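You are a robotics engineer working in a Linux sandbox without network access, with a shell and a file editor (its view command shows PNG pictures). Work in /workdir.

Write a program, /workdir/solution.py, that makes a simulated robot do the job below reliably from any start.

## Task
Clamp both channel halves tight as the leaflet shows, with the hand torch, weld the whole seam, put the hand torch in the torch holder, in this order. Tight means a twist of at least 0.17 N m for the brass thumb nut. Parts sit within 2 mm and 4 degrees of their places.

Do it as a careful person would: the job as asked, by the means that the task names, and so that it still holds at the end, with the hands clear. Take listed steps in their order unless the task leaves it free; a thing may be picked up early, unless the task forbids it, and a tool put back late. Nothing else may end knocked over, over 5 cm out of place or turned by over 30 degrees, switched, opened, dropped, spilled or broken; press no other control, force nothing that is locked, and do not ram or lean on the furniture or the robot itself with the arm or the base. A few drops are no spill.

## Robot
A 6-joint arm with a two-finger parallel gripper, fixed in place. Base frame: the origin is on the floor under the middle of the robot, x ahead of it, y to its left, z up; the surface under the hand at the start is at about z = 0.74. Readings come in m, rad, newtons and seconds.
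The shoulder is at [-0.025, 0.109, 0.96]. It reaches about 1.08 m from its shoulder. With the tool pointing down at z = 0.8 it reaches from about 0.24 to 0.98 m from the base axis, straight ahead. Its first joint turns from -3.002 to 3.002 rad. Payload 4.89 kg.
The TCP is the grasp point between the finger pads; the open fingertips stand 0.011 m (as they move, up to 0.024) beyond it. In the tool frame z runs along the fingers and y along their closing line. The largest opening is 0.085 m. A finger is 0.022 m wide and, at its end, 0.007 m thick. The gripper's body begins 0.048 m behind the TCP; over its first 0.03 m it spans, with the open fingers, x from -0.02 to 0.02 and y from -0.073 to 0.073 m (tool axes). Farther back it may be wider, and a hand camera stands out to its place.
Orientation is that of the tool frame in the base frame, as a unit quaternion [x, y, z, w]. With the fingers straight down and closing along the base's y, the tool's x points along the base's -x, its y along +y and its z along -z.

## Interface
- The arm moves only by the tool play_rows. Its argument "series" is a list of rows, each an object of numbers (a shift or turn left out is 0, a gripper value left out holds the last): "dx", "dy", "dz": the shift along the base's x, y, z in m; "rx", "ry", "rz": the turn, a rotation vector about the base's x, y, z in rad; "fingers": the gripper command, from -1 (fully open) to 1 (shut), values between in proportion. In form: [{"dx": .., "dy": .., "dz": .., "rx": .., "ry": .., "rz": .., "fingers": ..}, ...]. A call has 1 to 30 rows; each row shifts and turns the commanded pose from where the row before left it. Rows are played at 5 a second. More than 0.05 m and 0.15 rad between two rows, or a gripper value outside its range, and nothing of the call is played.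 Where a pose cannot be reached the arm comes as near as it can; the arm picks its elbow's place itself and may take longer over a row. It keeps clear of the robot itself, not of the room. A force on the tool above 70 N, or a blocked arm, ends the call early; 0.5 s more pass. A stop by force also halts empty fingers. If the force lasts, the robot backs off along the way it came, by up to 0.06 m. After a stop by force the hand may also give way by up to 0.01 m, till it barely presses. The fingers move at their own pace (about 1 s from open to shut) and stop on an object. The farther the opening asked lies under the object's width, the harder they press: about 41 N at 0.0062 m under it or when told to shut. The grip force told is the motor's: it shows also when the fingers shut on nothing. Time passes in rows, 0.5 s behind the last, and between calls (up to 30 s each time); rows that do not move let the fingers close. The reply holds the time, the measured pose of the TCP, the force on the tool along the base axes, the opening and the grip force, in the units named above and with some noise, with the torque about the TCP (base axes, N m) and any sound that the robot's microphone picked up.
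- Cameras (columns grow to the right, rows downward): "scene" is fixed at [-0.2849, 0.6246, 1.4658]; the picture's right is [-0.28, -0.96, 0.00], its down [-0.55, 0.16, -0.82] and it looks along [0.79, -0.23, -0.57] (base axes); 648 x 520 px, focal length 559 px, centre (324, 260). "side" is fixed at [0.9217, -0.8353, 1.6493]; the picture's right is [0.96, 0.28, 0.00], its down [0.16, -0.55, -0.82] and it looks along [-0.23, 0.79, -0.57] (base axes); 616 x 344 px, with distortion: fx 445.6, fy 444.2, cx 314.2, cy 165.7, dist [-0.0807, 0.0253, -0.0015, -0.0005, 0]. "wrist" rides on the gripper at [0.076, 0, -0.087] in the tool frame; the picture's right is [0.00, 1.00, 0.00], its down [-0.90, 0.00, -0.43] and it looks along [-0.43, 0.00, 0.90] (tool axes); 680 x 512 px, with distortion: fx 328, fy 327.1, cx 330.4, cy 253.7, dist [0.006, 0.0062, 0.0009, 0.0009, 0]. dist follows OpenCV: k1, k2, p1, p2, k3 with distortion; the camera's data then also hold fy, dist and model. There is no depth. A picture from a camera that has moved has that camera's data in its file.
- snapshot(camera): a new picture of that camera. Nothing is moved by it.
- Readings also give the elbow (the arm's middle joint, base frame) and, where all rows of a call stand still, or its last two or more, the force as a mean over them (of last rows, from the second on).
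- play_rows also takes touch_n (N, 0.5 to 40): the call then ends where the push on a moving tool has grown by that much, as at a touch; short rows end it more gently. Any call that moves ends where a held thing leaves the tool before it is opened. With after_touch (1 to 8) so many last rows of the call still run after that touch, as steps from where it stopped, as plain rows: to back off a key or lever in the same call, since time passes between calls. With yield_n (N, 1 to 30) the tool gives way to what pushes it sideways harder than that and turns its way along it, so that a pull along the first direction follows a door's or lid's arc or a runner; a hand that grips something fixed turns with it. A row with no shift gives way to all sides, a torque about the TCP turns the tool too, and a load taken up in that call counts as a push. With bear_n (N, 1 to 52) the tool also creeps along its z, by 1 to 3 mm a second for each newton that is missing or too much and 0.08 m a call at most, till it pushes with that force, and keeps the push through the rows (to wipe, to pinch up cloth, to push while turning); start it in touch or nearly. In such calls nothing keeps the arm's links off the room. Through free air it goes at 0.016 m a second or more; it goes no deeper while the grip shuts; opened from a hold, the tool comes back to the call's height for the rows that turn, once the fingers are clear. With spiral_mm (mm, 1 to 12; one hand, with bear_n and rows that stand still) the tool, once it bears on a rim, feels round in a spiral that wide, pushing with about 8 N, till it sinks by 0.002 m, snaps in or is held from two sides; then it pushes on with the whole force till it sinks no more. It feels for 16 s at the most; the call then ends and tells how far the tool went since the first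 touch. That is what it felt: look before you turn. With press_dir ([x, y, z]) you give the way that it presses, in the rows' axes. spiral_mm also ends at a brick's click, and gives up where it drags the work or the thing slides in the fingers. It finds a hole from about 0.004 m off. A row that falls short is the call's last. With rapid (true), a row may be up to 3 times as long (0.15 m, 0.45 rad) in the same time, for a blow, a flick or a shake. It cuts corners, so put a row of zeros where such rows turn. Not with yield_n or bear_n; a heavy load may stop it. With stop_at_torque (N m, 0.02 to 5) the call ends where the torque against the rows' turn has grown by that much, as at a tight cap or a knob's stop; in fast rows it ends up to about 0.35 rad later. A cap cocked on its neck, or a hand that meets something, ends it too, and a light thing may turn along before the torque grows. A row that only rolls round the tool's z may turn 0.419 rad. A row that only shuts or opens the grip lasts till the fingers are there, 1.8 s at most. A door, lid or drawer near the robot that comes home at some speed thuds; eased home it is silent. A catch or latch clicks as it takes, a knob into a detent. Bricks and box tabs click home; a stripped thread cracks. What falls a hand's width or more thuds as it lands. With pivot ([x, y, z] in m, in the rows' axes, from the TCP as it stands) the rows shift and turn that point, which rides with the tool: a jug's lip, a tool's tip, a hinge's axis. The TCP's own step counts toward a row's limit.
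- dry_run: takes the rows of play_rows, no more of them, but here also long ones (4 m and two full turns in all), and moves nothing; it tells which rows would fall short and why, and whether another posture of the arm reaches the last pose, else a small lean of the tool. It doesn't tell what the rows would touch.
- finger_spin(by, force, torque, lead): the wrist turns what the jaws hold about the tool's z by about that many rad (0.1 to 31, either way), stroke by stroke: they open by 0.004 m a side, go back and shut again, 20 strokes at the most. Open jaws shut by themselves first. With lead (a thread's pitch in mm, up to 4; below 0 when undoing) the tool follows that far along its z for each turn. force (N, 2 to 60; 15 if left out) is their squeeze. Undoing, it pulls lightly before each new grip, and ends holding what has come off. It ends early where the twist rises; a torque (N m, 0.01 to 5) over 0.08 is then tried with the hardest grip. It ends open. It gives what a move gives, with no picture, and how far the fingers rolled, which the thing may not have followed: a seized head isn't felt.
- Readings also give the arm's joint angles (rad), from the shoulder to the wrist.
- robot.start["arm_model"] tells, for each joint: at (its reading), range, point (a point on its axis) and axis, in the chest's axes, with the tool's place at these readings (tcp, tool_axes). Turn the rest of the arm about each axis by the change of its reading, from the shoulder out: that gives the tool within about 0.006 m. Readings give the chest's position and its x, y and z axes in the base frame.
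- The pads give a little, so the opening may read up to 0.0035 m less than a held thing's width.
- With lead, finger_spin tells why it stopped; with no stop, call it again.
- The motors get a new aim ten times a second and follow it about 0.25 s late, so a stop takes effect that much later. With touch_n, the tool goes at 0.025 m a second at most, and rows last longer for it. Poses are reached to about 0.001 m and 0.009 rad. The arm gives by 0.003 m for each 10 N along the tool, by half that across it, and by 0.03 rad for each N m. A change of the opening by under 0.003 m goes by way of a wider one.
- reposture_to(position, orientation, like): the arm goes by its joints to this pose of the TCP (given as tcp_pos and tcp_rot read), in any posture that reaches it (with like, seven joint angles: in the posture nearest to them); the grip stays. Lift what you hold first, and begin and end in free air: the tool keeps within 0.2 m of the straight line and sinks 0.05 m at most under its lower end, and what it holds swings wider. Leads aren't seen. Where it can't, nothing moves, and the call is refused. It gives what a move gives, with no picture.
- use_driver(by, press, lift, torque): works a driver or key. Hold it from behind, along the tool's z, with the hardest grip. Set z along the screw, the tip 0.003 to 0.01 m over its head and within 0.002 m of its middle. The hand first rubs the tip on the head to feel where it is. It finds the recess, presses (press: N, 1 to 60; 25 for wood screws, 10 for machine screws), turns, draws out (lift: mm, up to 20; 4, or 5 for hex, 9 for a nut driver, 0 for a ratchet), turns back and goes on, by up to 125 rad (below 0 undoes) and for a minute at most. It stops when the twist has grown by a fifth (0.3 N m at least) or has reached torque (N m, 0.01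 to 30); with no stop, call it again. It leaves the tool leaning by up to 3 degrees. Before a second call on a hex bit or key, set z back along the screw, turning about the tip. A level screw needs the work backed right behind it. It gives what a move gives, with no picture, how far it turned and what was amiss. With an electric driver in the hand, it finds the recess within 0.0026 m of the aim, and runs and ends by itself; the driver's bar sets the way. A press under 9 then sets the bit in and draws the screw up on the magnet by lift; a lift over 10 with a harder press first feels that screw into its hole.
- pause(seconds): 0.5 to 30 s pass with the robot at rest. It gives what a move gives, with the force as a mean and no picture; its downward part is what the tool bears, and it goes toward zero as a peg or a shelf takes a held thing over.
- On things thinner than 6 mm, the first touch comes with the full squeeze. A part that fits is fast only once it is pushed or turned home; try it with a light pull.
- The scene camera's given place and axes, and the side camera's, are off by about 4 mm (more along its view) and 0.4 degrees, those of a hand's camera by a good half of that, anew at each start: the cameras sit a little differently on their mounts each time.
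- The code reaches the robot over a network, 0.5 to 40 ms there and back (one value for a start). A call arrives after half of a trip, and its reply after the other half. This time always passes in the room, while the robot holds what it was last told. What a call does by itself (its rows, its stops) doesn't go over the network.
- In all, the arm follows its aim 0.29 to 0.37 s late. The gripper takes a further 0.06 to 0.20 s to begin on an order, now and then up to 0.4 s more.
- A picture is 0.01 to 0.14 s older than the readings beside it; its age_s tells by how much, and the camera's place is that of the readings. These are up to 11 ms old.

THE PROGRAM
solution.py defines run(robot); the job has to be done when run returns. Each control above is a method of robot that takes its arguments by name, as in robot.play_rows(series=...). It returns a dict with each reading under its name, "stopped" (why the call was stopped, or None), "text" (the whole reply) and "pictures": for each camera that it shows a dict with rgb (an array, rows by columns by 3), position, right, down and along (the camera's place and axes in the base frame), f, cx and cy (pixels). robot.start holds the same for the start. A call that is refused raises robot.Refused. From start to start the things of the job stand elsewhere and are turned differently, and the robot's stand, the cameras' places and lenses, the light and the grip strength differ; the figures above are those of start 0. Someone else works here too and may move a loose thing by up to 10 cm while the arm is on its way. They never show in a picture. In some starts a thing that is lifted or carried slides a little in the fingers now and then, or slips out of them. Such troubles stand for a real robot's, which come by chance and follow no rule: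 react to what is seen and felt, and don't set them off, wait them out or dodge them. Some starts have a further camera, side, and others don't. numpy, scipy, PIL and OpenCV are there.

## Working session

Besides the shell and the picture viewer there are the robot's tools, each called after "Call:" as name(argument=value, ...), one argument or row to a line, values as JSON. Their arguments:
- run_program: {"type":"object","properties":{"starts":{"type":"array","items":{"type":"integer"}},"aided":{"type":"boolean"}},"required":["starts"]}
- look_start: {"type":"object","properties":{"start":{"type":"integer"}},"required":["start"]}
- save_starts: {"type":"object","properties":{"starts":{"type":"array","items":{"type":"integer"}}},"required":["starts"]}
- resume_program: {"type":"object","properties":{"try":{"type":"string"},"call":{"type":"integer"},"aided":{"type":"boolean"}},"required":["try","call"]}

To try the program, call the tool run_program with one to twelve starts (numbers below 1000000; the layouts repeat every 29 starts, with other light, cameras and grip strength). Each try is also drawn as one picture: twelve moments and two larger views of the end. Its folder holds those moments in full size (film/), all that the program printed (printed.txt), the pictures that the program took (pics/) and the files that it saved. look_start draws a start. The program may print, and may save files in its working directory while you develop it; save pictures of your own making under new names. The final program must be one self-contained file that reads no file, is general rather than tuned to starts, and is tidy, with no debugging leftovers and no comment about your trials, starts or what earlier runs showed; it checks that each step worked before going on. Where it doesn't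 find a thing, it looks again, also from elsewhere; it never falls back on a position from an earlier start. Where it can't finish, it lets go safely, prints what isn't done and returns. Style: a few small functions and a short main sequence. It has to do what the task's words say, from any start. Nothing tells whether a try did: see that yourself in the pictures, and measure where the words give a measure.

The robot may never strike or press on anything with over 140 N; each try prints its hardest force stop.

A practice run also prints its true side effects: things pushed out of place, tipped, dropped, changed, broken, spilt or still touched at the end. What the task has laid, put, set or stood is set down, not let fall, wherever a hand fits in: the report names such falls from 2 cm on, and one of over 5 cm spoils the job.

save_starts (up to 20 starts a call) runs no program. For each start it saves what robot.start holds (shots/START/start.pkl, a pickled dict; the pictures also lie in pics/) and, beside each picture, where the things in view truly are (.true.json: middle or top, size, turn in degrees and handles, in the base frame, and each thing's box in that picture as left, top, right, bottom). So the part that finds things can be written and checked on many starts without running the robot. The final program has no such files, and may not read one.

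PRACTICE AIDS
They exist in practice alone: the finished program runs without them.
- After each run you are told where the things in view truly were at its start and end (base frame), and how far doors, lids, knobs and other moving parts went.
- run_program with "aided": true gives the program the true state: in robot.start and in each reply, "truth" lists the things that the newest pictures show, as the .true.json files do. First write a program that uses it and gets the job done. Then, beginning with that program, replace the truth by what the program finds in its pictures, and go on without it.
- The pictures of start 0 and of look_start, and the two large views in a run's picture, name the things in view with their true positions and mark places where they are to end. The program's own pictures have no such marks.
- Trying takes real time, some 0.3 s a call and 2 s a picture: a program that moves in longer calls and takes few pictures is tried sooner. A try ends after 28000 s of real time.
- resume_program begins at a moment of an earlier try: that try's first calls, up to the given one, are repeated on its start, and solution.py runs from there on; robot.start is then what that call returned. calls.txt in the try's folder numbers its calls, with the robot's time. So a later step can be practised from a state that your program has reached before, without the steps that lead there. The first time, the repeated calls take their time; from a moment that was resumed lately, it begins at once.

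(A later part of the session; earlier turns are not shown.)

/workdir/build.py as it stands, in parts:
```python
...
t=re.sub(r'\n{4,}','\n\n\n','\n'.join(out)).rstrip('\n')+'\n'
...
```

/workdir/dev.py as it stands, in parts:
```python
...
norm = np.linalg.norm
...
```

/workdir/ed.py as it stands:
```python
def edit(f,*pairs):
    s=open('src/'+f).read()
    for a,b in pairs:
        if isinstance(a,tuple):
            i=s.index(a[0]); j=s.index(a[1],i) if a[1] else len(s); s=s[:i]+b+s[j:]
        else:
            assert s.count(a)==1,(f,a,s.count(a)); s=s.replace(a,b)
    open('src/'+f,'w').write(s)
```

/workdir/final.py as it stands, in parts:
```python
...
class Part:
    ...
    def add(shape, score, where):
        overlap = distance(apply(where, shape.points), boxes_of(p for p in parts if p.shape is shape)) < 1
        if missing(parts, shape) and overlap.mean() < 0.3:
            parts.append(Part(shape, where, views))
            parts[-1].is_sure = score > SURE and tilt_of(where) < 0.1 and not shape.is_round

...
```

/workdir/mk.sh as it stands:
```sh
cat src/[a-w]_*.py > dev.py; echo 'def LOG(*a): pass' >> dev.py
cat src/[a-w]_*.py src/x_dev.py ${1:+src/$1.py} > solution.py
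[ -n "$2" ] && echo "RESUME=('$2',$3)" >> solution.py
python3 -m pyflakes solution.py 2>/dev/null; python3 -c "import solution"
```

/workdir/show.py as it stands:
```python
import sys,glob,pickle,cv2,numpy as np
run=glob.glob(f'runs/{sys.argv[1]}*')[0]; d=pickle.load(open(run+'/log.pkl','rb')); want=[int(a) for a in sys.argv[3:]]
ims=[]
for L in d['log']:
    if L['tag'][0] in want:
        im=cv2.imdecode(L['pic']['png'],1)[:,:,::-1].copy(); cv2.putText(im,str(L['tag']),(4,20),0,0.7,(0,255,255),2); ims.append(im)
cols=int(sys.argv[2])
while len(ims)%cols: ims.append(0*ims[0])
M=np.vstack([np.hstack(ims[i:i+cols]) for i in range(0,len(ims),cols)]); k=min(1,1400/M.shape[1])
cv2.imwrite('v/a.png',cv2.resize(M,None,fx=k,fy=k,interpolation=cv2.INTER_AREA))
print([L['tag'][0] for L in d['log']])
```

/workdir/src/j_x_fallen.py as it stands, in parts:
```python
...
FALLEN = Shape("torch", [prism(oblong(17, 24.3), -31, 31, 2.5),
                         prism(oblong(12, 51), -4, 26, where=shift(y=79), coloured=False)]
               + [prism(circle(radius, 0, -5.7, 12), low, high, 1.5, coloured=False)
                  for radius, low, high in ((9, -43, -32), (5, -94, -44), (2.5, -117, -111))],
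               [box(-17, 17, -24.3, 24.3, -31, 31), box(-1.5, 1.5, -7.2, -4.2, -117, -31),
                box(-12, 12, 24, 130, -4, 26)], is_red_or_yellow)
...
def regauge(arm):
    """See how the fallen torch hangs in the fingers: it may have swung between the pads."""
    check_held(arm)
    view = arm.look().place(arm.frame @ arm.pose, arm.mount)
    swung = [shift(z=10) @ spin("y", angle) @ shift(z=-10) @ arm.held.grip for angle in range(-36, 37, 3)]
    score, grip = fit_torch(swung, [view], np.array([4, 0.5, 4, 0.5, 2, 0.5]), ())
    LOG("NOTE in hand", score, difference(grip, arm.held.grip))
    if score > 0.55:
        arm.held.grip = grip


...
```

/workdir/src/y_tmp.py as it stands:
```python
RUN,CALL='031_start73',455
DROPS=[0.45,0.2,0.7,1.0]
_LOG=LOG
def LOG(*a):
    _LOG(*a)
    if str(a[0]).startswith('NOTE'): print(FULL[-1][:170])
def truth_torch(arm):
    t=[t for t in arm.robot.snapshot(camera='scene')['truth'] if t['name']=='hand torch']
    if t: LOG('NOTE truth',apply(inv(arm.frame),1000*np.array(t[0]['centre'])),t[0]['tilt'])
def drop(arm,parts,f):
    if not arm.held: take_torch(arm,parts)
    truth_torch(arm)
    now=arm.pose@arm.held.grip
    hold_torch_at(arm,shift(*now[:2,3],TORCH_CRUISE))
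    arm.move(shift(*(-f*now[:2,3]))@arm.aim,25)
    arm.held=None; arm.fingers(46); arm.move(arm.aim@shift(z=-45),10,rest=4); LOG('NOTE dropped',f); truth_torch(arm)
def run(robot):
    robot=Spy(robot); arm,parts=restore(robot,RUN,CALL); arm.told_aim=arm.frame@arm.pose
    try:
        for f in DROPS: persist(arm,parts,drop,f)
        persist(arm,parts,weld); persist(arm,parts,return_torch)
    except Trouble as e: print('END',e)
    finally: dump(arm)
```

Call:
resume_program(
  try="031_start73",
  call=455,
  aided=true,
)

```text
start 73: the program ran to its end; ended at 2128 s after 441 calls; force stops 0; side effects: none; picture: runs/037_start73/film.png
truly, at the start (base frame, m): copper backing bar middle [0.601, 0.53, 0.757], turned -45.0 degrees; side stop middle [0.561, 0.135, 0.751], turned -95.0 degrees; steel channel half middle [0.253, 0.343, 0.756], turned -151.0 degrees; blue hold-down bar middle [0.353, 0.678, 0.758], turned -45.0 degrees; side stop middle [0.603, 0.319, 0.751], turned -132.0 degrees; steel channel half middle [0.291, 0.567, 0.756], turned 121.0 degrees; blue hold-down bar middle [0.39, 0.715, 0.758], turned -45.0 degrees; brass thumb nut middle [0.697, 0.347, 0.761], turned 176.0 degrees; brass thumb nut middle [0.681, 0.267, 0.761], turned 76.0 degrees; brass thumb nut middle [0.806, 0.151, 0.749], turned 112.0 degrees; brass thumb nut middle [0.705, 0.083, 0.749], turned 157.0 degrees; hand torch middle [0.75, 0.192, 0.829], turned -45.0 degrees; seam jig middle [0.506, 0.435, 0.759], turned -45.0 degrees; torch holder top [0.735, 0.177, 0.747], turned -45.0 degrees; hand torch cable middle [0.815, 0.438, 0.773]
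truly, at the end (base frame, m): copper backing bar middle [0.505, 0.435, 0.75], turned -45.0 degrees; side stop middle [0.461, 0.391, 0.758], turned 135.0 degrees; steel channel half middle [0.486, 0.415, 0.771], turned 135.0 degrees; blue hold-down bar middle [0.522, 0.452, 0.764], turned 135.0 degrees; side stop middle [0.55, 0.479, 0.758], turned 135.0 degrees; steel channel half middle [0.525, 0.454, 0.771], turned -45.0 degrees; blue hold-down bar middle [0.489, 0.418, 0.764], turned 135.0 degrees; brass thumb nut middle [0.597, 0.378, 0.779], turned -36.0 degrees; brass thumb nut middle [0.448, 0.526, 0.779], turned -159.0 degrees; brass thumb nut middle [0.563, 0.344, 0.779], turned -127.0 degrees; brass thumb nut middle [0.414, 0.492, 0.779], turned -11.0 degrees; hand torch middle [0.75, 0.193, 0.829], turned -45.0 degrees; seam jig middle [0.506, 0.435, 0.759], turned -45.0 degrees; torch holder top [0.735, 0.177, 0.747], turned -45.0 degrees; hand torch cable middle [0.814, 0.418, 0.773]
 159.5] 0.00 150.26 120.00
[587] TROUBLE the torch has moved
[607] NOTE torch 0.74 [ 157.6  -156.84   20.34] -91.65 90.57 [198.75 -89.72  30.01]
[607] NOTE plan 50 9 66 66 [345.  -64.8 159.5] 0.00 148.48 120.00
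[610] TROUBLE the torch has moved
[630] NOTE torch 0.74 [ 157.62 -156.46   20.28] -92.73 90.72 [198.73 -89.34  30.06]
[630] NOTE plan 50 9 66 66 [345.  -64.8 159.5] 0.00 148.34 120.00
[633] TROUBLE the torch has moved
[653] NOTE torch 0.73 [ 157.55 -156.94   20.6 ] -88.91 90.18 [198.7  -89.74  29.7 ]
[653] NOTE plan 50 9 66 66 [345.  -64.8 159.5] 0.00 148.91 120.00
[656] TROUBLE the torch has moved
[676] NOTE torch 0.69 [ 157.27 -156.66   21.3 ] -90.16 90.35 [198.49 -89.52  30.54]
[676] NOTE plan 50 9 66 66 [345.  -64.8 159.5] 0.00 148.75 120.00
[679] TROUBLE the torch has moved
[699] NOTE torch 0.75 [ 157.31 -156.52   20.02] -90.01 90.31 [198.55 -89.33  28.75]
[699] NOTE plan 50 9 66 66 [345.  -64.8 159.5] 0.00 148.89 120.00
[709] NOTE in hand 0.30 [  4.48   0.86  23.39   0.38 -16.54  -0.69]
[711] NOTE in hand 0.30 [  4.4    0.78  23.97  -0.1  -16.72  -0.55]
[714] NOTE down [ 1.52  0.3   9.71  0.24 -0.03 -0.08] [-0.07 -0.35 -5.4 ]
[734] NOTE torch 0.57 [323.07 -63.37 142.99] 0.25 20.25 [338.74   1.1   99.51]
[734] NOTE plan 36 0 52 52 [345.  -64.8 140.5] 0.00 159.75 180.00
[746] NOTE in hand 0.65 [-1.76 -0.01  0.35 -0.42  1.4  -0.04]
[748] NOTE in hand 0.67 [-0.12 -0.02  1.56  0.11 -0.81  0.07]
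[750] NOTE down [ -1.37  -0.36 -10.22   0.37  -0.1   -0.13] [ 0.14 -0.14 -3.8 ]
[762] NOTE truth [344.56   0.63  89.79] 0
[767] NOTE dropped 1.00
[768] NOTE truth [97.79 -1.13 67.72] 90
[786] NOTE torch 0.78 [21.13 -5.81 52.21] -150.08 91.54 [98.88 -1.93 67.44]
[786] NOTE plan 32 10 48 48 [ 150. -240.   17.] 90.00 167.61 180.00
[797] NOTE in hand 0.60 [-0.41 -0.85  1.87  1.11 -2.5  -0.64]
[799] NOTE in hand 0.59 [-0.02  0.01  0.04  0.03  0.2  -0.04]
[801] NOTE down [ 0.49 -1.53  1.47 -0.15 -0.1  -0.03] [ 0.14 -3.39 -2.8 ]
[821] NOTE torch 0.73 [ 149.63 -241.53   17.69] -154.22 90.93 [ 193.83 -175.68   18.92]
[821] NOTE plan 50 9 66 66 [345.  -64.8 159.5] 0.00 149.07 120.00
[824] TROUBLE the torch has moved
[844] NOTE torch 0.73 [ 149.92 -241.53   17.03] -153.28 90.82 [ 194.06 -175.63   18.15]
[844] NOTE plan 50 9 66 66 [345.  -64.8 159.5] 0.00 149.17 120.00
[856] NOTE in hand 0.52 [-0.48  0.14  0.26 -0.57 -0.29  0.28]
[858] NOTE in hand 0.50 [-0.47  0.23  0.26 -0.75 -0.29  0.15]
[860] NOTE down [  0.79   1.12 -15.14   0.11   0.15  -0.18] [ 1.06  0.21 -2.7 ]
```

```bash
cd /workdir && grep -v "> {\|align" runs/037_start73/full.txt | cut -c1-170 | head -120; grep -n "def still_there" -A22 src/e_parts.py
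```

```text
[457] torch home [-0.3  -0.38  0.    0.    0.   -0.19] 0.97
[459] at grasp [-0.5  -0.12 -0.55 -0.11 -0.05  0.11] [-0.78 -0.49 -0.8 ]
[460] gripped 36.00 [-0.   -0.28  0.37]
[461] offsets [ 1.55 -3.83  1.39 -1.69 -0.93]
[462] NOTE truth [344.56   0.63  89.79] 0
[464] torch in hand [ 0.72  0.65 -0.02  0.25 -0.28  0.  ]
[466]   > play_rows {} t 1071.90 F [-1.1, -0.5, -0.6] M [-0.02, -0.03, -0.01] w 0.05 | heard: thud, thud, thud
[467] NOTE dropped 0.45
[468] NOTE truth [210.11 -78.36  38.73] 90
[470] torch home [ 0.24  0.96 -0.   -0.    0.    1.05] 0.00
[486] NOTE torch 0.69 [ 157.76 -134.13   22.45] -102.02 90.75 [211.   -77.63  38.7 ]
[486] NOTE plan 50 9 66 66 [345.  -64.8 159.5] 0.00 137.37 130.00
[488] still there torch [ 0.64  0.26 -0.    0.    0.   -0.32] 0.73
[490] at grasp [-0.83 -0.53 -0.13 -0.1  -0.08 -0.26] [ 0.78  0.49 -0.4 ]
[491] gripped 49.90 [-0.01 -0.11  0.27]
[492] lifted 49.90 [-0.21  0.64 -4.2 ] 34.60
[495] NOTE in hand 0.77 [-1.88  0.15  4.03  2.53  6.03  0.99]
[497] NOTE in hand 0.78 [-1.4   0.12  1.94  0.91 -0.49  0.76]
[500]   > play_rows {'touch_n': 5} t 1157.10 F [0.6, 0.3, -3.7] M [-0.24, 0.06, -0.04] w 0.05 | stopped in row 26: the force on the tool changed by as much as was asked; 
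[500] NOTE down [  1.28  -0.92 -16.34   0.32   0.13  -0.1 ] [ 0.21  0.64 -3.7 ]
[504] torch home [ 1.21  1.17  0.    0.   -0.   -0.12] 0.97
[507] at grasp [-0.71  1.15 -0.95  0.11 -0.07 -0.33] [-0.07  0.5   0.  ]
[508] gripped 36.00 [-0.01 -0.13  0.26]
[509] offsets [ 1.15 -4.4   1.41 -0.51 -0.83]
[510] NOTE truth [345.98   2.04  89.8 ] 0
[512] torch in hand [ 0.45 -0.09  0.   -0.04 -0.17  0.  ]
[514]   > play_rows {} t 1177.80 F [0.0, -0.8, 0.3] M [0.01, 0.01, -0.01] w 0.05 | heard: thud
[515] NOTE dropped 0.20
[516] NOTE truth [225.15  56.67  70.77] 111
[518] torch home [ 0.6   0.78 -0.   -0.    0.    2.8 ] 0.00
[534] NOTE torch 0.71 [173.03  10.51  35.06] -156.25 110.93 [226.3   56.77  71.31]
[534] NOTE plan 50 9 66 66 [345.  -64.8 159.5] 0.00 125.74 120.00
[536] still there torch [ 0.93 -0.64  0.    0.    0.   -0.94] 0.55
[538] at grasp [ 0.76  0.32  0.19 -0.01 -0.23  0.03] [0.   1.41 0.3 ]
[539] gripped 50.00 [-0.37 -0.32 -0.09]
[540] lifted 50.00 [ 0.28  0.14 -3.9 ] 34.00
[543] NOTE in hand 0.73 [ 2.14 -0.39 -6.45  0.55 -8.89 -0.13]
[545] NOTE in hand 0.73 [ 1.53 -0.08 -1.81  0.08  0.04 -0.02]
[550]   > play_rows {'touch_n': 5} t 1265.60 F [0.5, 0.1, -2.6] M [-0.28, 0.13, -0.05] w 0.05 | stopped in row 26: the force on the tool changed by as much as was asked; 
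[550] NOTE down [  0.57   0.8  -12.53  -0.06  -0.42  -0.22] [ 0.28  0.42 -2.6 ]
[554] torch home [ 0.32  0.92  0.    0.    0.   -0.12] 0.96
[558] at grasp [-0.46  1.34  3.25 -0.26 -0.13  0.13] [-0.07  0.35 -0.2 ]
[559] gripped 36.10 [ 0.04 -0.11  0.2 ]
[560] offsets [ 2.08 -4.37  1.36 -1.91 -0.38]
[561] NOTE truth [345.98   2.04  89.8 ] 0
[563] torch in hand [-0.93  0.09  0.1  -0.02  0.36 -0.  ]
[565]   > play_rows {} t 1288.60 F [0.0, -0.3, -0.5] M [-0.01, 0.0, 0.01] w 0.05 | heard: thud, thud
[566] NOTE dropped 0.70
[567] NOTE truth [198.08 -90.36  29.73] 90
[569] torch home [ 0.12  0.82 -0.   -0.    0.    0.19] 0.00
[585] NOTE torch 0.70 [ 157.65 -156.69   21.34] -79.20 88.95 [198.91 -89.35  28.75]
[585] NOTE plan 50 9 66 66 [345.  -64.8 159.5] 0.00 150.26 120.00
[587] still there torch [ 0.02 -0.42 -0.   -0.    0.   -0.14] 0.43
[587] TROUBLE the torch has moved
[591] torch home [ 0.13  0.22 -0.   -0.   -0.    0.07] 0.00
[607] NOTE torch 0.74 [ 157.6  -156.84   20.34] -91.65 90.57 [198.75 -89.72  30.01]
[607] NOTE plan 50 9 66 66 [345.  -64.8 159.5] 0.00 148.48 120.00
[610] still there torch [ 1.85 -0.11 -0.   -0.    0.    0.04] 0.48
[610] TROUBLE the torch has moved
[614] torch home [-0.05  1.28 -0.   -0.    0.   -0.1 ] 0.00
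[630] NOTE torch 0.74 [ 157.62 -156.46   20.28] -92.73 90.72 [198.73 -89.34  30.06]
[630] NOTE plan 50 9 66 66 [345.  -64.8 159.5] 0.00 148.34 120.00
[633] still there torch [ 0.83 -0.53 -0.   -0.    0.   -0.03] 0.50
[633] TROUBLE the torch has moved
[637] torch home [ 0.41  0.76 -0.   -0.   -0.    0.4 ] 0.00
[653] NOTE torch 0.73 [ 157.55 -156.94   20.6 ] -88.91 90.18 [198.7  -89.74  29.7 ]
[653] NOTE plan 50 9 66 66 [345.  -64.8 159.5] 0.00 148.91 120.00
[656] still there torch [ 0.43 -0.1  -0.   -0.    0.    0.14] 0.41
[656] TROUBLE the torch has moved
[660] torch home [-0.24  1.54 -0.   -0.   -0.    0.19] 0.00
[676] NOTE torch 0.69 [ 157.27 -156.66   21.3 ] -90.16 90.35 [198.49 -89.52  30.54]
[676] NOTE plan 50 9 66 66 [345.  -64.8 159.5] 0.00 148.75 120.00
[679] still there torch [ 1.74 -0.41 -0.   -0.    0.   -0.  ] 0.41
[679] TROUBLE the torch has moved
[683] torch home [ 0.66  0.87  0.   -0.    0.    0.89] 0.00
[699] NOTE torch 0.75 [ 157.31 -156.52   20.02] -90.01 90.31 [198.55 -89.33  28.75]
[699] NOTE plan 50 9 66 66 [345.  -64.8 159.5] 0.00 148.89 120.00
[702] still there torch [ 1.4  -0.56 -0.   -0.    0.    0.07] 0.57
[704] at grasp [-0.57  1.24  0.02 -0.1   0.02 -0.33] [-0.64  0.07  0.9 ]
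[705] gripped 50.00 [-0.06 -0.2  -0.03]
[706] lifted 50.00 [0.42 0.71 2.9 ] 34.20
[709] NOTE in hand 0.30 [  4.48   0.86  23.39   0.38 -16.54  -0.69]
[711] NOTE in hand 0.30 [  4.4    0.78  23.97  -0.1  -16.72  -0.55]
[714]   > play_rows {'touch_n': 5} t 1706.80 F [-0.3, -0.2, -5.4] M [-0.34, 0.07, -0.01] w 0.05 | stopped in row 20: the force on the tool changed by as much as was asked
[714] NOTE down [ 1.52  0.3   9.71  0.24 -0.03 -0.08] [-0.07 -0.35 -5.4 ]
[718] torch home [-0.72  0.76  0.    0.   -0.   -1.64] 0.00
[734] NOTE torch 0.57 [323.07 -63.37 142.99] 0.25 20.25 [338.74   1.1   99.51]
[734] NOTE plan 36 0 52 52 [345.  -64.8 140.5] 0.00 159.75 180.00
[736] still there torch [ 0.24 -0.46 -0.   -0.   -0.    2.04] 0.55
[740] at grasp [-0.06 -0.13  0.25  0.09 -0.04  0.09] [ 0.07 -0.21 -0.2 ]
[741] gripped 36.10 [-0.72 -0.17  0.07]
[742] lifted 36.10 [ 0.14 -0.28 -5.3 ] 35.10
[746] NOTE in hand 0.65 [-1.76 -0.01  0.35 -0.42  1.4  -0.04]
[748] NOTE in hand 0.67 [-0.12 -0.02  1.56  0.11 -0.81  0.07]
[750]   > play_rows {'touch_n': 5} t 1797.60 F [0.0, -0.2, -3.8] M [0.0, 0.04, 0.02] w 0.04 | stopped in row 30: the force on the tool changed by as much as was asked; th
[750] NOTE down [ -1.37  -0.36 -10.22   0.37  -0.1   -0.13] [ 0.14 -0.14 -3.8 ]
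[754] torch home [-1.15 -0.72  0.    0.    0.   -0.14] 0.97
[759] at grasp [ 0.71 -1.13 -0.55  0.06  0.05 -0.13] [-0.14  0.42 -0.1 ]
[760] gripped 35.80 [-0.43 -0.08  0.31]
[761] offsets [ 0.76 -4.1   1.38 -2.51 -1.09]
[762] NOTE truth [344.56   0.63  89.79] 0
[764] torch in hand [ 0.38  0.55 -0.02  0.16 -0.12 -0.  ]
[766]   > play_rows {} t 1818.80 F [-0.3, -0.3, -0.1] M [0.03, -0.03, 0.01] w 0.05 | heard: thud
[767] NOTE dropped 1.00
[768] NOTE truth [97.79 -1.13 67.72] 90
[770] torch home [ 0.69 -0.23 -0.   -0.    0.    2.4 ] 0.00
[786] NOTE torch 0.78 [21.13 -5.81 52.21] -150.08 91.54 [98.88 -1.93 67.44]
[786] NOTE plan 32 10 48 48 [ 150. -240.   17.] 90.00 167.61 180.00
[788] still there torch [-0.2  -0.37 -0.    0.   -0.    0.37] 0.61
[792] at grasp [ 0.73  0.03  0.14 -0.05 -0.08  0.18] [-0.21  0.64 -0.6 ]
[793] gripped 31.80 [-0.25  0.    0.15]
[794] lifted 31.80 [-0.07 -1.06 -4.3 ] 34.60
[797] NOTE in hand 0.60 [-0.41 -0.85  1.87  1.11 -2.5  -0.64]
[799] NOTE in hand 0.59 [-0.02  0.01  0.04  0.03  0.2  -0.04]
[801]   > play_rows {'touch_n': 5} t 1902.70 F [-2.3, -2.5, -2.8] M [0.15, -0.15, 0.01] w 0.03 | stopped in row 7: the force on the tool changed by as much as was asked; 
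[801] NOTE down [ 0.49 -1.53  1.47 -0.15 -0.1  -0.03] [ 0.14 -3.39 -2.8 ]
[805] torch home [ 0.12  1.48 -0.   -0.    0.    0.53] 0.00
[821] NOTE torch 0.73 [ 149.63 -241.53   17.69] -154.22 90.93 [ 193.83 -175.68   18.92]
[821] NOTE plan 50 9 66 66 [345.  -64.8 159.5] 0.00 149.07 120.00
[824] still there torch [ 2.37 -1.36 -0.   -0.    0.   -1.84] 0.35
204:def still_there(part, parts, views):
205-    """Refine the part's pose in new views. False if they show that it has gone or moved."""
206-    others = screens(part.at, parts, part)
207-    views = best_views(views, part.shape, part.where, others, 3)
208-    if sum(visible_edges(v, part.shape, part.where, others)[3].sum() for v in views) < 25:
209-        return True
210-    where = fit(part.shape, part.where, views, LEVEL, others, SEARCH[1:])
211-    miss, score = difference(where, part.where), agreement(part.shape, where, views, others)
212-    LOG("still there", part.shape.name, miss, score)
213-    if score < 0.5 or norm(miss[:3]) > 4 or abs(miss[5]) > 3 + 12 * part.shape.is_round:
214-        return False
215-    if part.place is None:
216-        part.where = where
217-    return True
218-
219-
220-ROUNDS = [[(-300, -70, 90), (-300, -300, 90), (0, -300, 90), (250, -260, 90), (450, -200, 90), (450, -40, 90),
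221-           (220, -20, 90), (0, 30, 90)],
222-          [(-150, 0, 180), (-400, -180, 150), (-150, -340, 90), (150, -340, 90), (480, -300, 60), (520, 40, 120),
223-           (200, 120, 30), (60, 140, 90), (60, -100, 0)]]
224-
225-
226-def places_near(arm, point):
```

```bash
cd /workdir && python3 show.py 037_start73 3 585 608 701 709 711 822 846 856 858 | cut -c1-900
```

```text
[457, 461, 464, 470, 472, 474, 476, 478, 480, 482, 484, 486, 488, 495, 497, 504, 509, 512, 518, 520, 522, 524, 526, 528, 530, 532, 534, 536, 543, 545, 554, 560, 563, 569, 571, 573, 575, 577, 579, 581, 583, 585, 587, 591, 593, 595, 597, 599, 601, 603, 605, 607, 610, 614, 616, 618, 620, 622, 624, 626, 628, 630, 633, 637, 639, 641, 643, 645, 647, 649, 651, 653, 656, 660, 662, 664, 666, 668, 670, 672, 674, 676, 679, 683, 685, 687, 689, 691, 693, 695, 697, 699, 702, 709, 711, 718, 720, 722, 724, 726, 728, 730, 732, 734, 736, 746, 748, 754, 761, 764, 770, 772, 774, 776, 778, 780, 782, 784, 786, 788, 797, 799, 805, 807, 809, 811, 813, 815, 817, 819, 821, 824, 828, 830, 832, 834, 836, 838, 840, 842, 844, 847, 856, 858, 864, 871, 873, 876, 882, 884, 887, 896]
```

```bash
cd /workdir && python3 show.py 037_start73 3 587 702 709 495 543 856 >/dev/null; grep -v "> {\|align" runs/037_start73/full.txt | cut -c1-170 | tail -22
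```

```text
[853] lifted 50.20 [ 0.07  0.5  -5.  ] 34.20
[856] NOTE in hand 0.52 [-0.48  0.14  0.26 -0.57 -0.29  0.28]
[858] NOTE in hand 0.50 [-0.47  0.23  0.26 -0.75 -0.29  0.15]
[860]   > play_rows {'touch_n': 5} t 2063.20 F [0.9, -0.6, -2.7] M [-0.29, 0.2, -0.02] w 0.05 | stopped in row 26: the force on the tool changed by as much as was asked; 
[860] NOTE down [  0.79   1.12 -15.14   0.11   0.15  -0.18] [ 1.06  0.21 -2.7 ]
[864] torch home [1.23 1.32 0.   0.   0.   0.15] 0.86
[869] at grasp [-0.25  0.02 -0.25  0.17 -0.31 -0.12] [-0.28  0.   -1.  ]
[870] gripped 36.00 [ 0.1  -0.35  0.47]
[871] offsets [ 3.23 -2.91  1.36 -0.32 -0.18]
[873] torch in hand [ 0.08  0.03  0.03 -0.   -0.01 -0.  ]
[876] torch in hand [ 0.22 -0.73  0.08 -0.28 -0.08 -0.  ]
[878]   > play_rows {'touch_n': 2} t 2095.40 F [0.4, -1.0, -3.0] M [-0.01, 0.0, -0.21] w 0.04 | stopped in row 8: the force on the tool changed by as much as was asked; t
[878] touch [82.7   0.69 17.75] [ 0.99 -0.42 -3.  ]
[879]   > play_rows {'bear_n': 5, 'press_dir': [0, 0, -1]} t 2102.10 F [1.6, -1.3, -0.1] M [-0.22, -0.2, -0.08] w 0.04 | 
[879] pass [-85.01  -0.14  17.82] [ 2.05  0.21 -0.1 ]
[882] torch in hand [ 0.01 -0.11  0.02 -0.04 -0.02  0.  ]
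[882] bare []
[884] torch in hand [ 0.04  0.22  0.01  0.1  -0.01 -0.  ]
[887] torch in hand [ 0.9   1.79 -0.07  0.71 -0.34  0.  ]
[893]   > play_rows {'touch_n': 5} t 2124.20 F [0.0, -0.2, -2.8] M [-0.03, 0.05, 0.04] w 0.04 | stopped in row 9: the force on the tool changed by as much as was asked; t
[893] torch down [ 0.28  0.21  0.84  0.2   0.06 -0.02] [ 0.14 -0.14 -2.8 ]
[896] torch home [-0.85  0.33  0.    0.   -0.    0.15] 0.97
```

View /workdir/v/a.png

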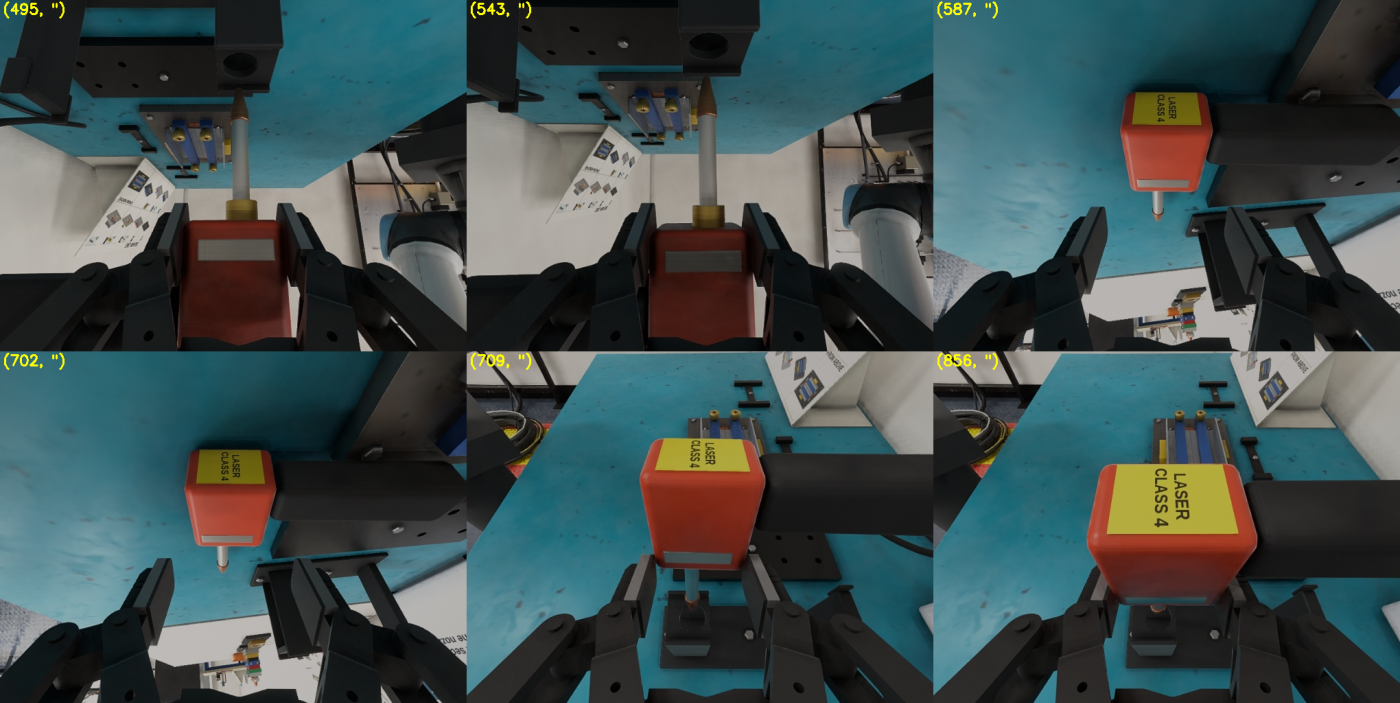

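```bash
cd /workdir && cat > /tmp/e.py <<'EOF'
from ed import edit
edit('j_x_fallen.py',("    if score > 0.55:\n        arm.held.grip = grip","    if score > 0.25:\n        arm.held.grip = grip"))
edit('e_parts.py',("    if score < 0.5 or norm(miss[:3]) > 4 or abs(miss[5]) > 3 + 12 * part.shape.is_round:",
"    least = 0.3 if part.shape is FALLEN else 0.5\n    if score < least or norm(miss[:3]) > 4 or abs(miss[5]) > 3 + 12 * part.shape.is_round:"))
EOF
PYTHONPATH=. python3 /tmp/e.py && sed -i 's/^DROPS=.*/DROPS=[0.1,0.6,0.85,0.3]/' src/y_tmp.py && sh mk.sh y_tmp
```

```text
(no output)
```

Call:
resume_program(
  try="031_start73",
  call=455,
  aided=true,
)

```text
start 73: the program ran to its end; ended at 1657 s after 275 calls; force stops 0; side effects: none; picture: runs/038_start73/film.png
truly, at the start (base frame, m): copper backing bar middle [0.601, 0.53, 0.757], turned -45.0 degrees; side stop middle [0.561, 0.135, 0.751], turned -95.0 degrees; steel channel half middle [0.253, 0.343, 0.756], turned -151.0 degrees; blue hold-down bar middle [0.353, 0.678, 0.758], turned -45.0 degrees; side stop middle [0.603, 0.319, 0.751], turned -132.0 degrees; steel channel half middle [0.291, 0.567, 0.756], turned 121.0 degrees; blue hold-down bar middle [0.39, 0.715, 0.758], turned -45.0 degrees; brass thumb nut middle [0.697, 0.347, 0.761], turned 176.0 degrees; brass thumb nut middle [0.681, 0.267, 0.761], turned 76.0 degrees; brass thumb nut middle [0.806, 0.151, 0.749], turned 112.0 degrees; brass thumb nut middle [0.705, 0.083, 0.749], turned 157.0 degrees; hand torch middle [0.75, 0.192, 0.829], turned -45.0 degrees; seam jig middle [0.506, 0.435, 0.759], turned -45.0 degrees; torch holder top [0.735, 0.177, 0.747], turned -45.0 degrees; hand torch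 cable middle [0.815, 0.438, 0.773]
truly, at the end (base frame, m): copper backing bar middle [0.505, 0.435, 0.75], turned -45.0 degrees; side stop middle [0.461, 0.391, 0.758], turned 135.0 degrees; steel channel half middle [0.486, 0.415, 0.771], turned 135.0 degrees; blue hold-down bar middle [0.522, 0.452, 0.764], turned 135.0 degrees; side stop middle [0.55, 0.479, 0.758], turned 135.0 degrees; steel channel half middle [0.525, 0.454, 0.771], turned -45.0 degrees; blue hold-down bar middle [0.489, 0.418, 0.764], turned 135.0 degrees; brass thumb nut middle [0.597, 0.378, 0.779], turned -36.0 degrees; brass thumb nut middle [0.448, 0.526, 0.779], turned -159.0 degrees; brass thumb nut middle [0.563, 0.344, 0.779], turned -128.0 degrees; brass thumb nut middle [0.414, 0.492, 0.779], turned -11.0 degrees; hand torch middle [0.75, 0.192, 0.829], turned -45.0 degrees; seam jig middle [0.506, 0.435, 0.759], turned -45.0 degrees; torch holder top [0.735, 0.177, 0.747], turned -45.0 degrees; hand torch cable middle [0.815, 0.415, 0.773]
[465] NOTE truth [345.27  -0.08  89.79] 0
[472] NOTE dropped 0.10
[473] NOTE truth [209.52   2.96  59.75] 111
[491] NOTE torch 0.70 [169.43 -57.91  32.17] -156.50 111.77 [210.72   3.63  60.45]
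[491] NOTE plan 50 12 66 66 [345.  -64.8 159.5] 0.00 127.11 120.00
[503] NOTE in hand 0.74 [ 3.1  -0.23 -6.81  0.6  -9.76 -0.59]
[505] NOTE in hand 0.71 [ 3.72 -0.38 -4.54  0.23  0.14  0.22]
[510] NOTE down [ -0.29   0.42 -11.17   0.07   0.23  -0.17] [ 0.64  0.21 -3.2 ]
[530] NOTE torch 0.55 [332.09 -63.46 141.4 ] 0.32 11.15 [340.29   2.4   97.96]
[530] NOTE plan 36 0 52 52 [345.  -64.8 140.5] 0.00 168.85 180.00
[541] NOTE in hand 0.66 [ 0.12 -0.53  0.04 -0.39  1.17  1.72]
[543] NOTE in hand 0.68 [-0.03  0.01 -0.05  0.03  0.09 -0.06]
[545] NOTE down [ 0.51  0.57 -5.78  0.49  0.01  0.1 ] [ 0.07 -0.92 -5.1 ]
[554] NOTE truth [342.44   2.75  93.79] 2
[559] NOTE dropped 0.60
[560] NOTE truth [194.56 -78.33  32.73] 90
[578] NOTE torch 0.70 [ 150.53 -141.37   21.3 ] -96.35 90.91 [195.77 -77.38  33.55]
[578] NOTE plan 50 9 66 66 [345.  -64.8 159.5] 0.00 147.63 120.00
[589] NOTE in hand 0.52 [-0.22  0.31  0.94 -0.07 -0.19  0.13]
[591] NOTE in hand 0.49 [ 0.3   0.08 -0.22  0.86  0.05 -0.76]
[593] NOTE down [  0.52  -0.46 -13.9    0.02   0.26  -0.06] [ 0.21 -0.21 -2.7 ]
[605] NOTE truth [346.69   2.75  89.8 ] 0
[610] NOTE dropped 0.85
[611] NOTE truth [125.4   22.17  70.73] 92
[629] NOTE torch 0.76 [51.42  3.85 52.77] -142.56 92.64 [126.41  22.45  70.72]
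[629] NOTE plan 50 9 59 66 [345.  -64.8 159.5] 0.00 135.47 130.00
[640] NOTE in hand 0.72 [-0.49 -0.79  1.08 -0.59 -2.36  0.43]
[642] NOTE in hand 0.73 [ 0.06 -0.06 -0.09 -0.16 -0.13 -0.06]
[644] NOTE down [ -0.24   0.35 -16.17   0.01   0.01  -0.19] [-1.27  1.13 -2.9 ]
[655] NOTE truth [345.27   2.75  89.8 ] 0
[660] NOTE dropped 0.30
[661] NOTE truth [304.18 -66.47  33.76] 90
[679] NOTE torch 0.65 [ 268.69 -135.69   21.07] -86.97 90.65 [304.68 -66.05  33.18]
[679] NOTE plan 50 9 66 66 [345.  -64.8 159.5] 0.00 147.86 120.00
[689] NOTE in hand 0.51 [-1.22  0.4   1.01 -0.67 -0.58  0.29]
[691] NOTE in hand 0.49 [ 0.01 -0.02  0.02  0.1   0.06  0.01]
[694] NOTE down [  0.64   0.51 -16.11   0.24  -0.13  -0.13] [ 0.99 -0.42 -3.8 ]
```

```bash
cd /workdir && cat build.py && python3 build.py && wc -l final.py && cat > /tmp/unused.py <<'EOF'
import ast,re,sys
src=open('/workdir/final.py').read(); t=ast.parse(src)
names=set()
for n in t.body:
    if isinstance(n,(ast.FunctionDef,ast.ClassDef)): names.add(n.name)
    if isinstance(n,ast.ClassDef):
        names|={m.name for m in n.body if isinstance(m,ast.FunctionDef) and not m.name.startswith('__')}
    if isinstance(n,ast.Assign):
        for x in n.targets:
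            names|={m.id for m in ast.walk(x) if isinstance(m,ast.Name)}
    if isinstance(n,(ast.Import,ast.ImportFrom)): names|={a.asname or a.name for a in n.names}
print('unused globals',[n for n in names if len(re.findall(r'\b'+n+r'\b',src))<2])
import builtins
for f in ast.walk(t):
    if isinstance(f,ast.FunctionDef):
        st={m.id for m in ast.walk(f) if isinstance(m,ast.Name) and isinstance(m.ctx,ast.Store)}|{a.arg for a in f.args.args}
        ld={m.id for m in ast.walk(f) if isinstance(m,ast.Name) and isinstance(m.ctx,ast.Load)}
        u=st-ld-{'_','self'}
        if u: print('unused local',f.name,u)
allst={m.id for m in ast.walk(t) if isinstance(m,ast.Name) and isinstance(m.ctx,ast.Store)}|{a.arg for m in ast.walk(t) if isinstance(m,ast.arguments) for a in m.args+m.kwonlyargs+[x for x in (m.vararg,m.kwarg) if x]}|names|{m.name for m in ast.walk(t) if isinstance(m,(ast.FunctionDef,ast.ExceptHandler))}
print('undefined',{m.id for m in ast.walk(t) if isinstance(m,ast.Name)}-allst-set(dir(builtins)))
print(sorted([(f.end_lineno-f.lineno+1,f.name) for f in ast.walk(t) if isinstance(f,ast.FunctionDef)])[-8:])
EOF
python3 /tmp/unused.py; grep -n "LOG\|DEV\|print(\|open(\|#" final.py
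```

```text
import re,glob,sys
skip=sys.argv[1:]
text=''.join(open(f).read() for f in sorted(glob.glob('src/[a-w]_*.py')) if not any(s in f for s in skip))
out=[]
for l in text.split('\n'):
    if l.strip().startswith('LOG('): continue
    if l.endswith('# DEV'):
        if 'else: survey' in l: out.append('        survey(arm, parts, find_jig(arm))')
        continue
    out.append(l)
t=re.sub(r'\n{4,}','\n\n\n','\n'.join(out)).rstrip('\n')+'\n'
open('final.py','w').write(t)
for i,l in enumerate(t.split('\n'),1):
    if len(l)>120: print(i,len(l),l[:60])
print(len(t.split('\n')),'lines')
1957 lines
1956 final.py
unused globals ['on_level']
unused local is_red {'blue'}
unused local is_steel {'green'}
undefined set()
[(22, 'travel'), (23, 'inspect'), (23, 'visible_edges'), (25, 'free_pose'), (25, 'identify'), (26, 'spot_jig'), (27, 'rescue_torch'), (27, 'start_nut')]
29:# ---------------------------------------------------------------- geometry
116:# ---------------------------------------------------------------- the station and the hand
164:# ---------------------------------------------------------------- pictures
306:# ---------------------------------------------------------------- fitting shapes to pictures
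481:# ---------------------------------------------------------------- the arm
760:# ---------------------------------------------------------------- the loose parts
1060:# ---------------------------------------------------------------- choosing a grasp
1256:# ---------------------------------------------------------------- picking and placing
1406:# ---------------------------------------------------------------- setting up the jig
1483:# ---------------------------------------------------------------- the nuts
1606:# ---------------------------------------------------------------- welding
1753:# ---------------------------------------------------------------- a torch that has slipped out
1869:# ---------------------------------------------------------------- the job
1956:        print(f"Stopped: {trouble}. Not done: {'; '.join(step[0] for step in left)}.")
```

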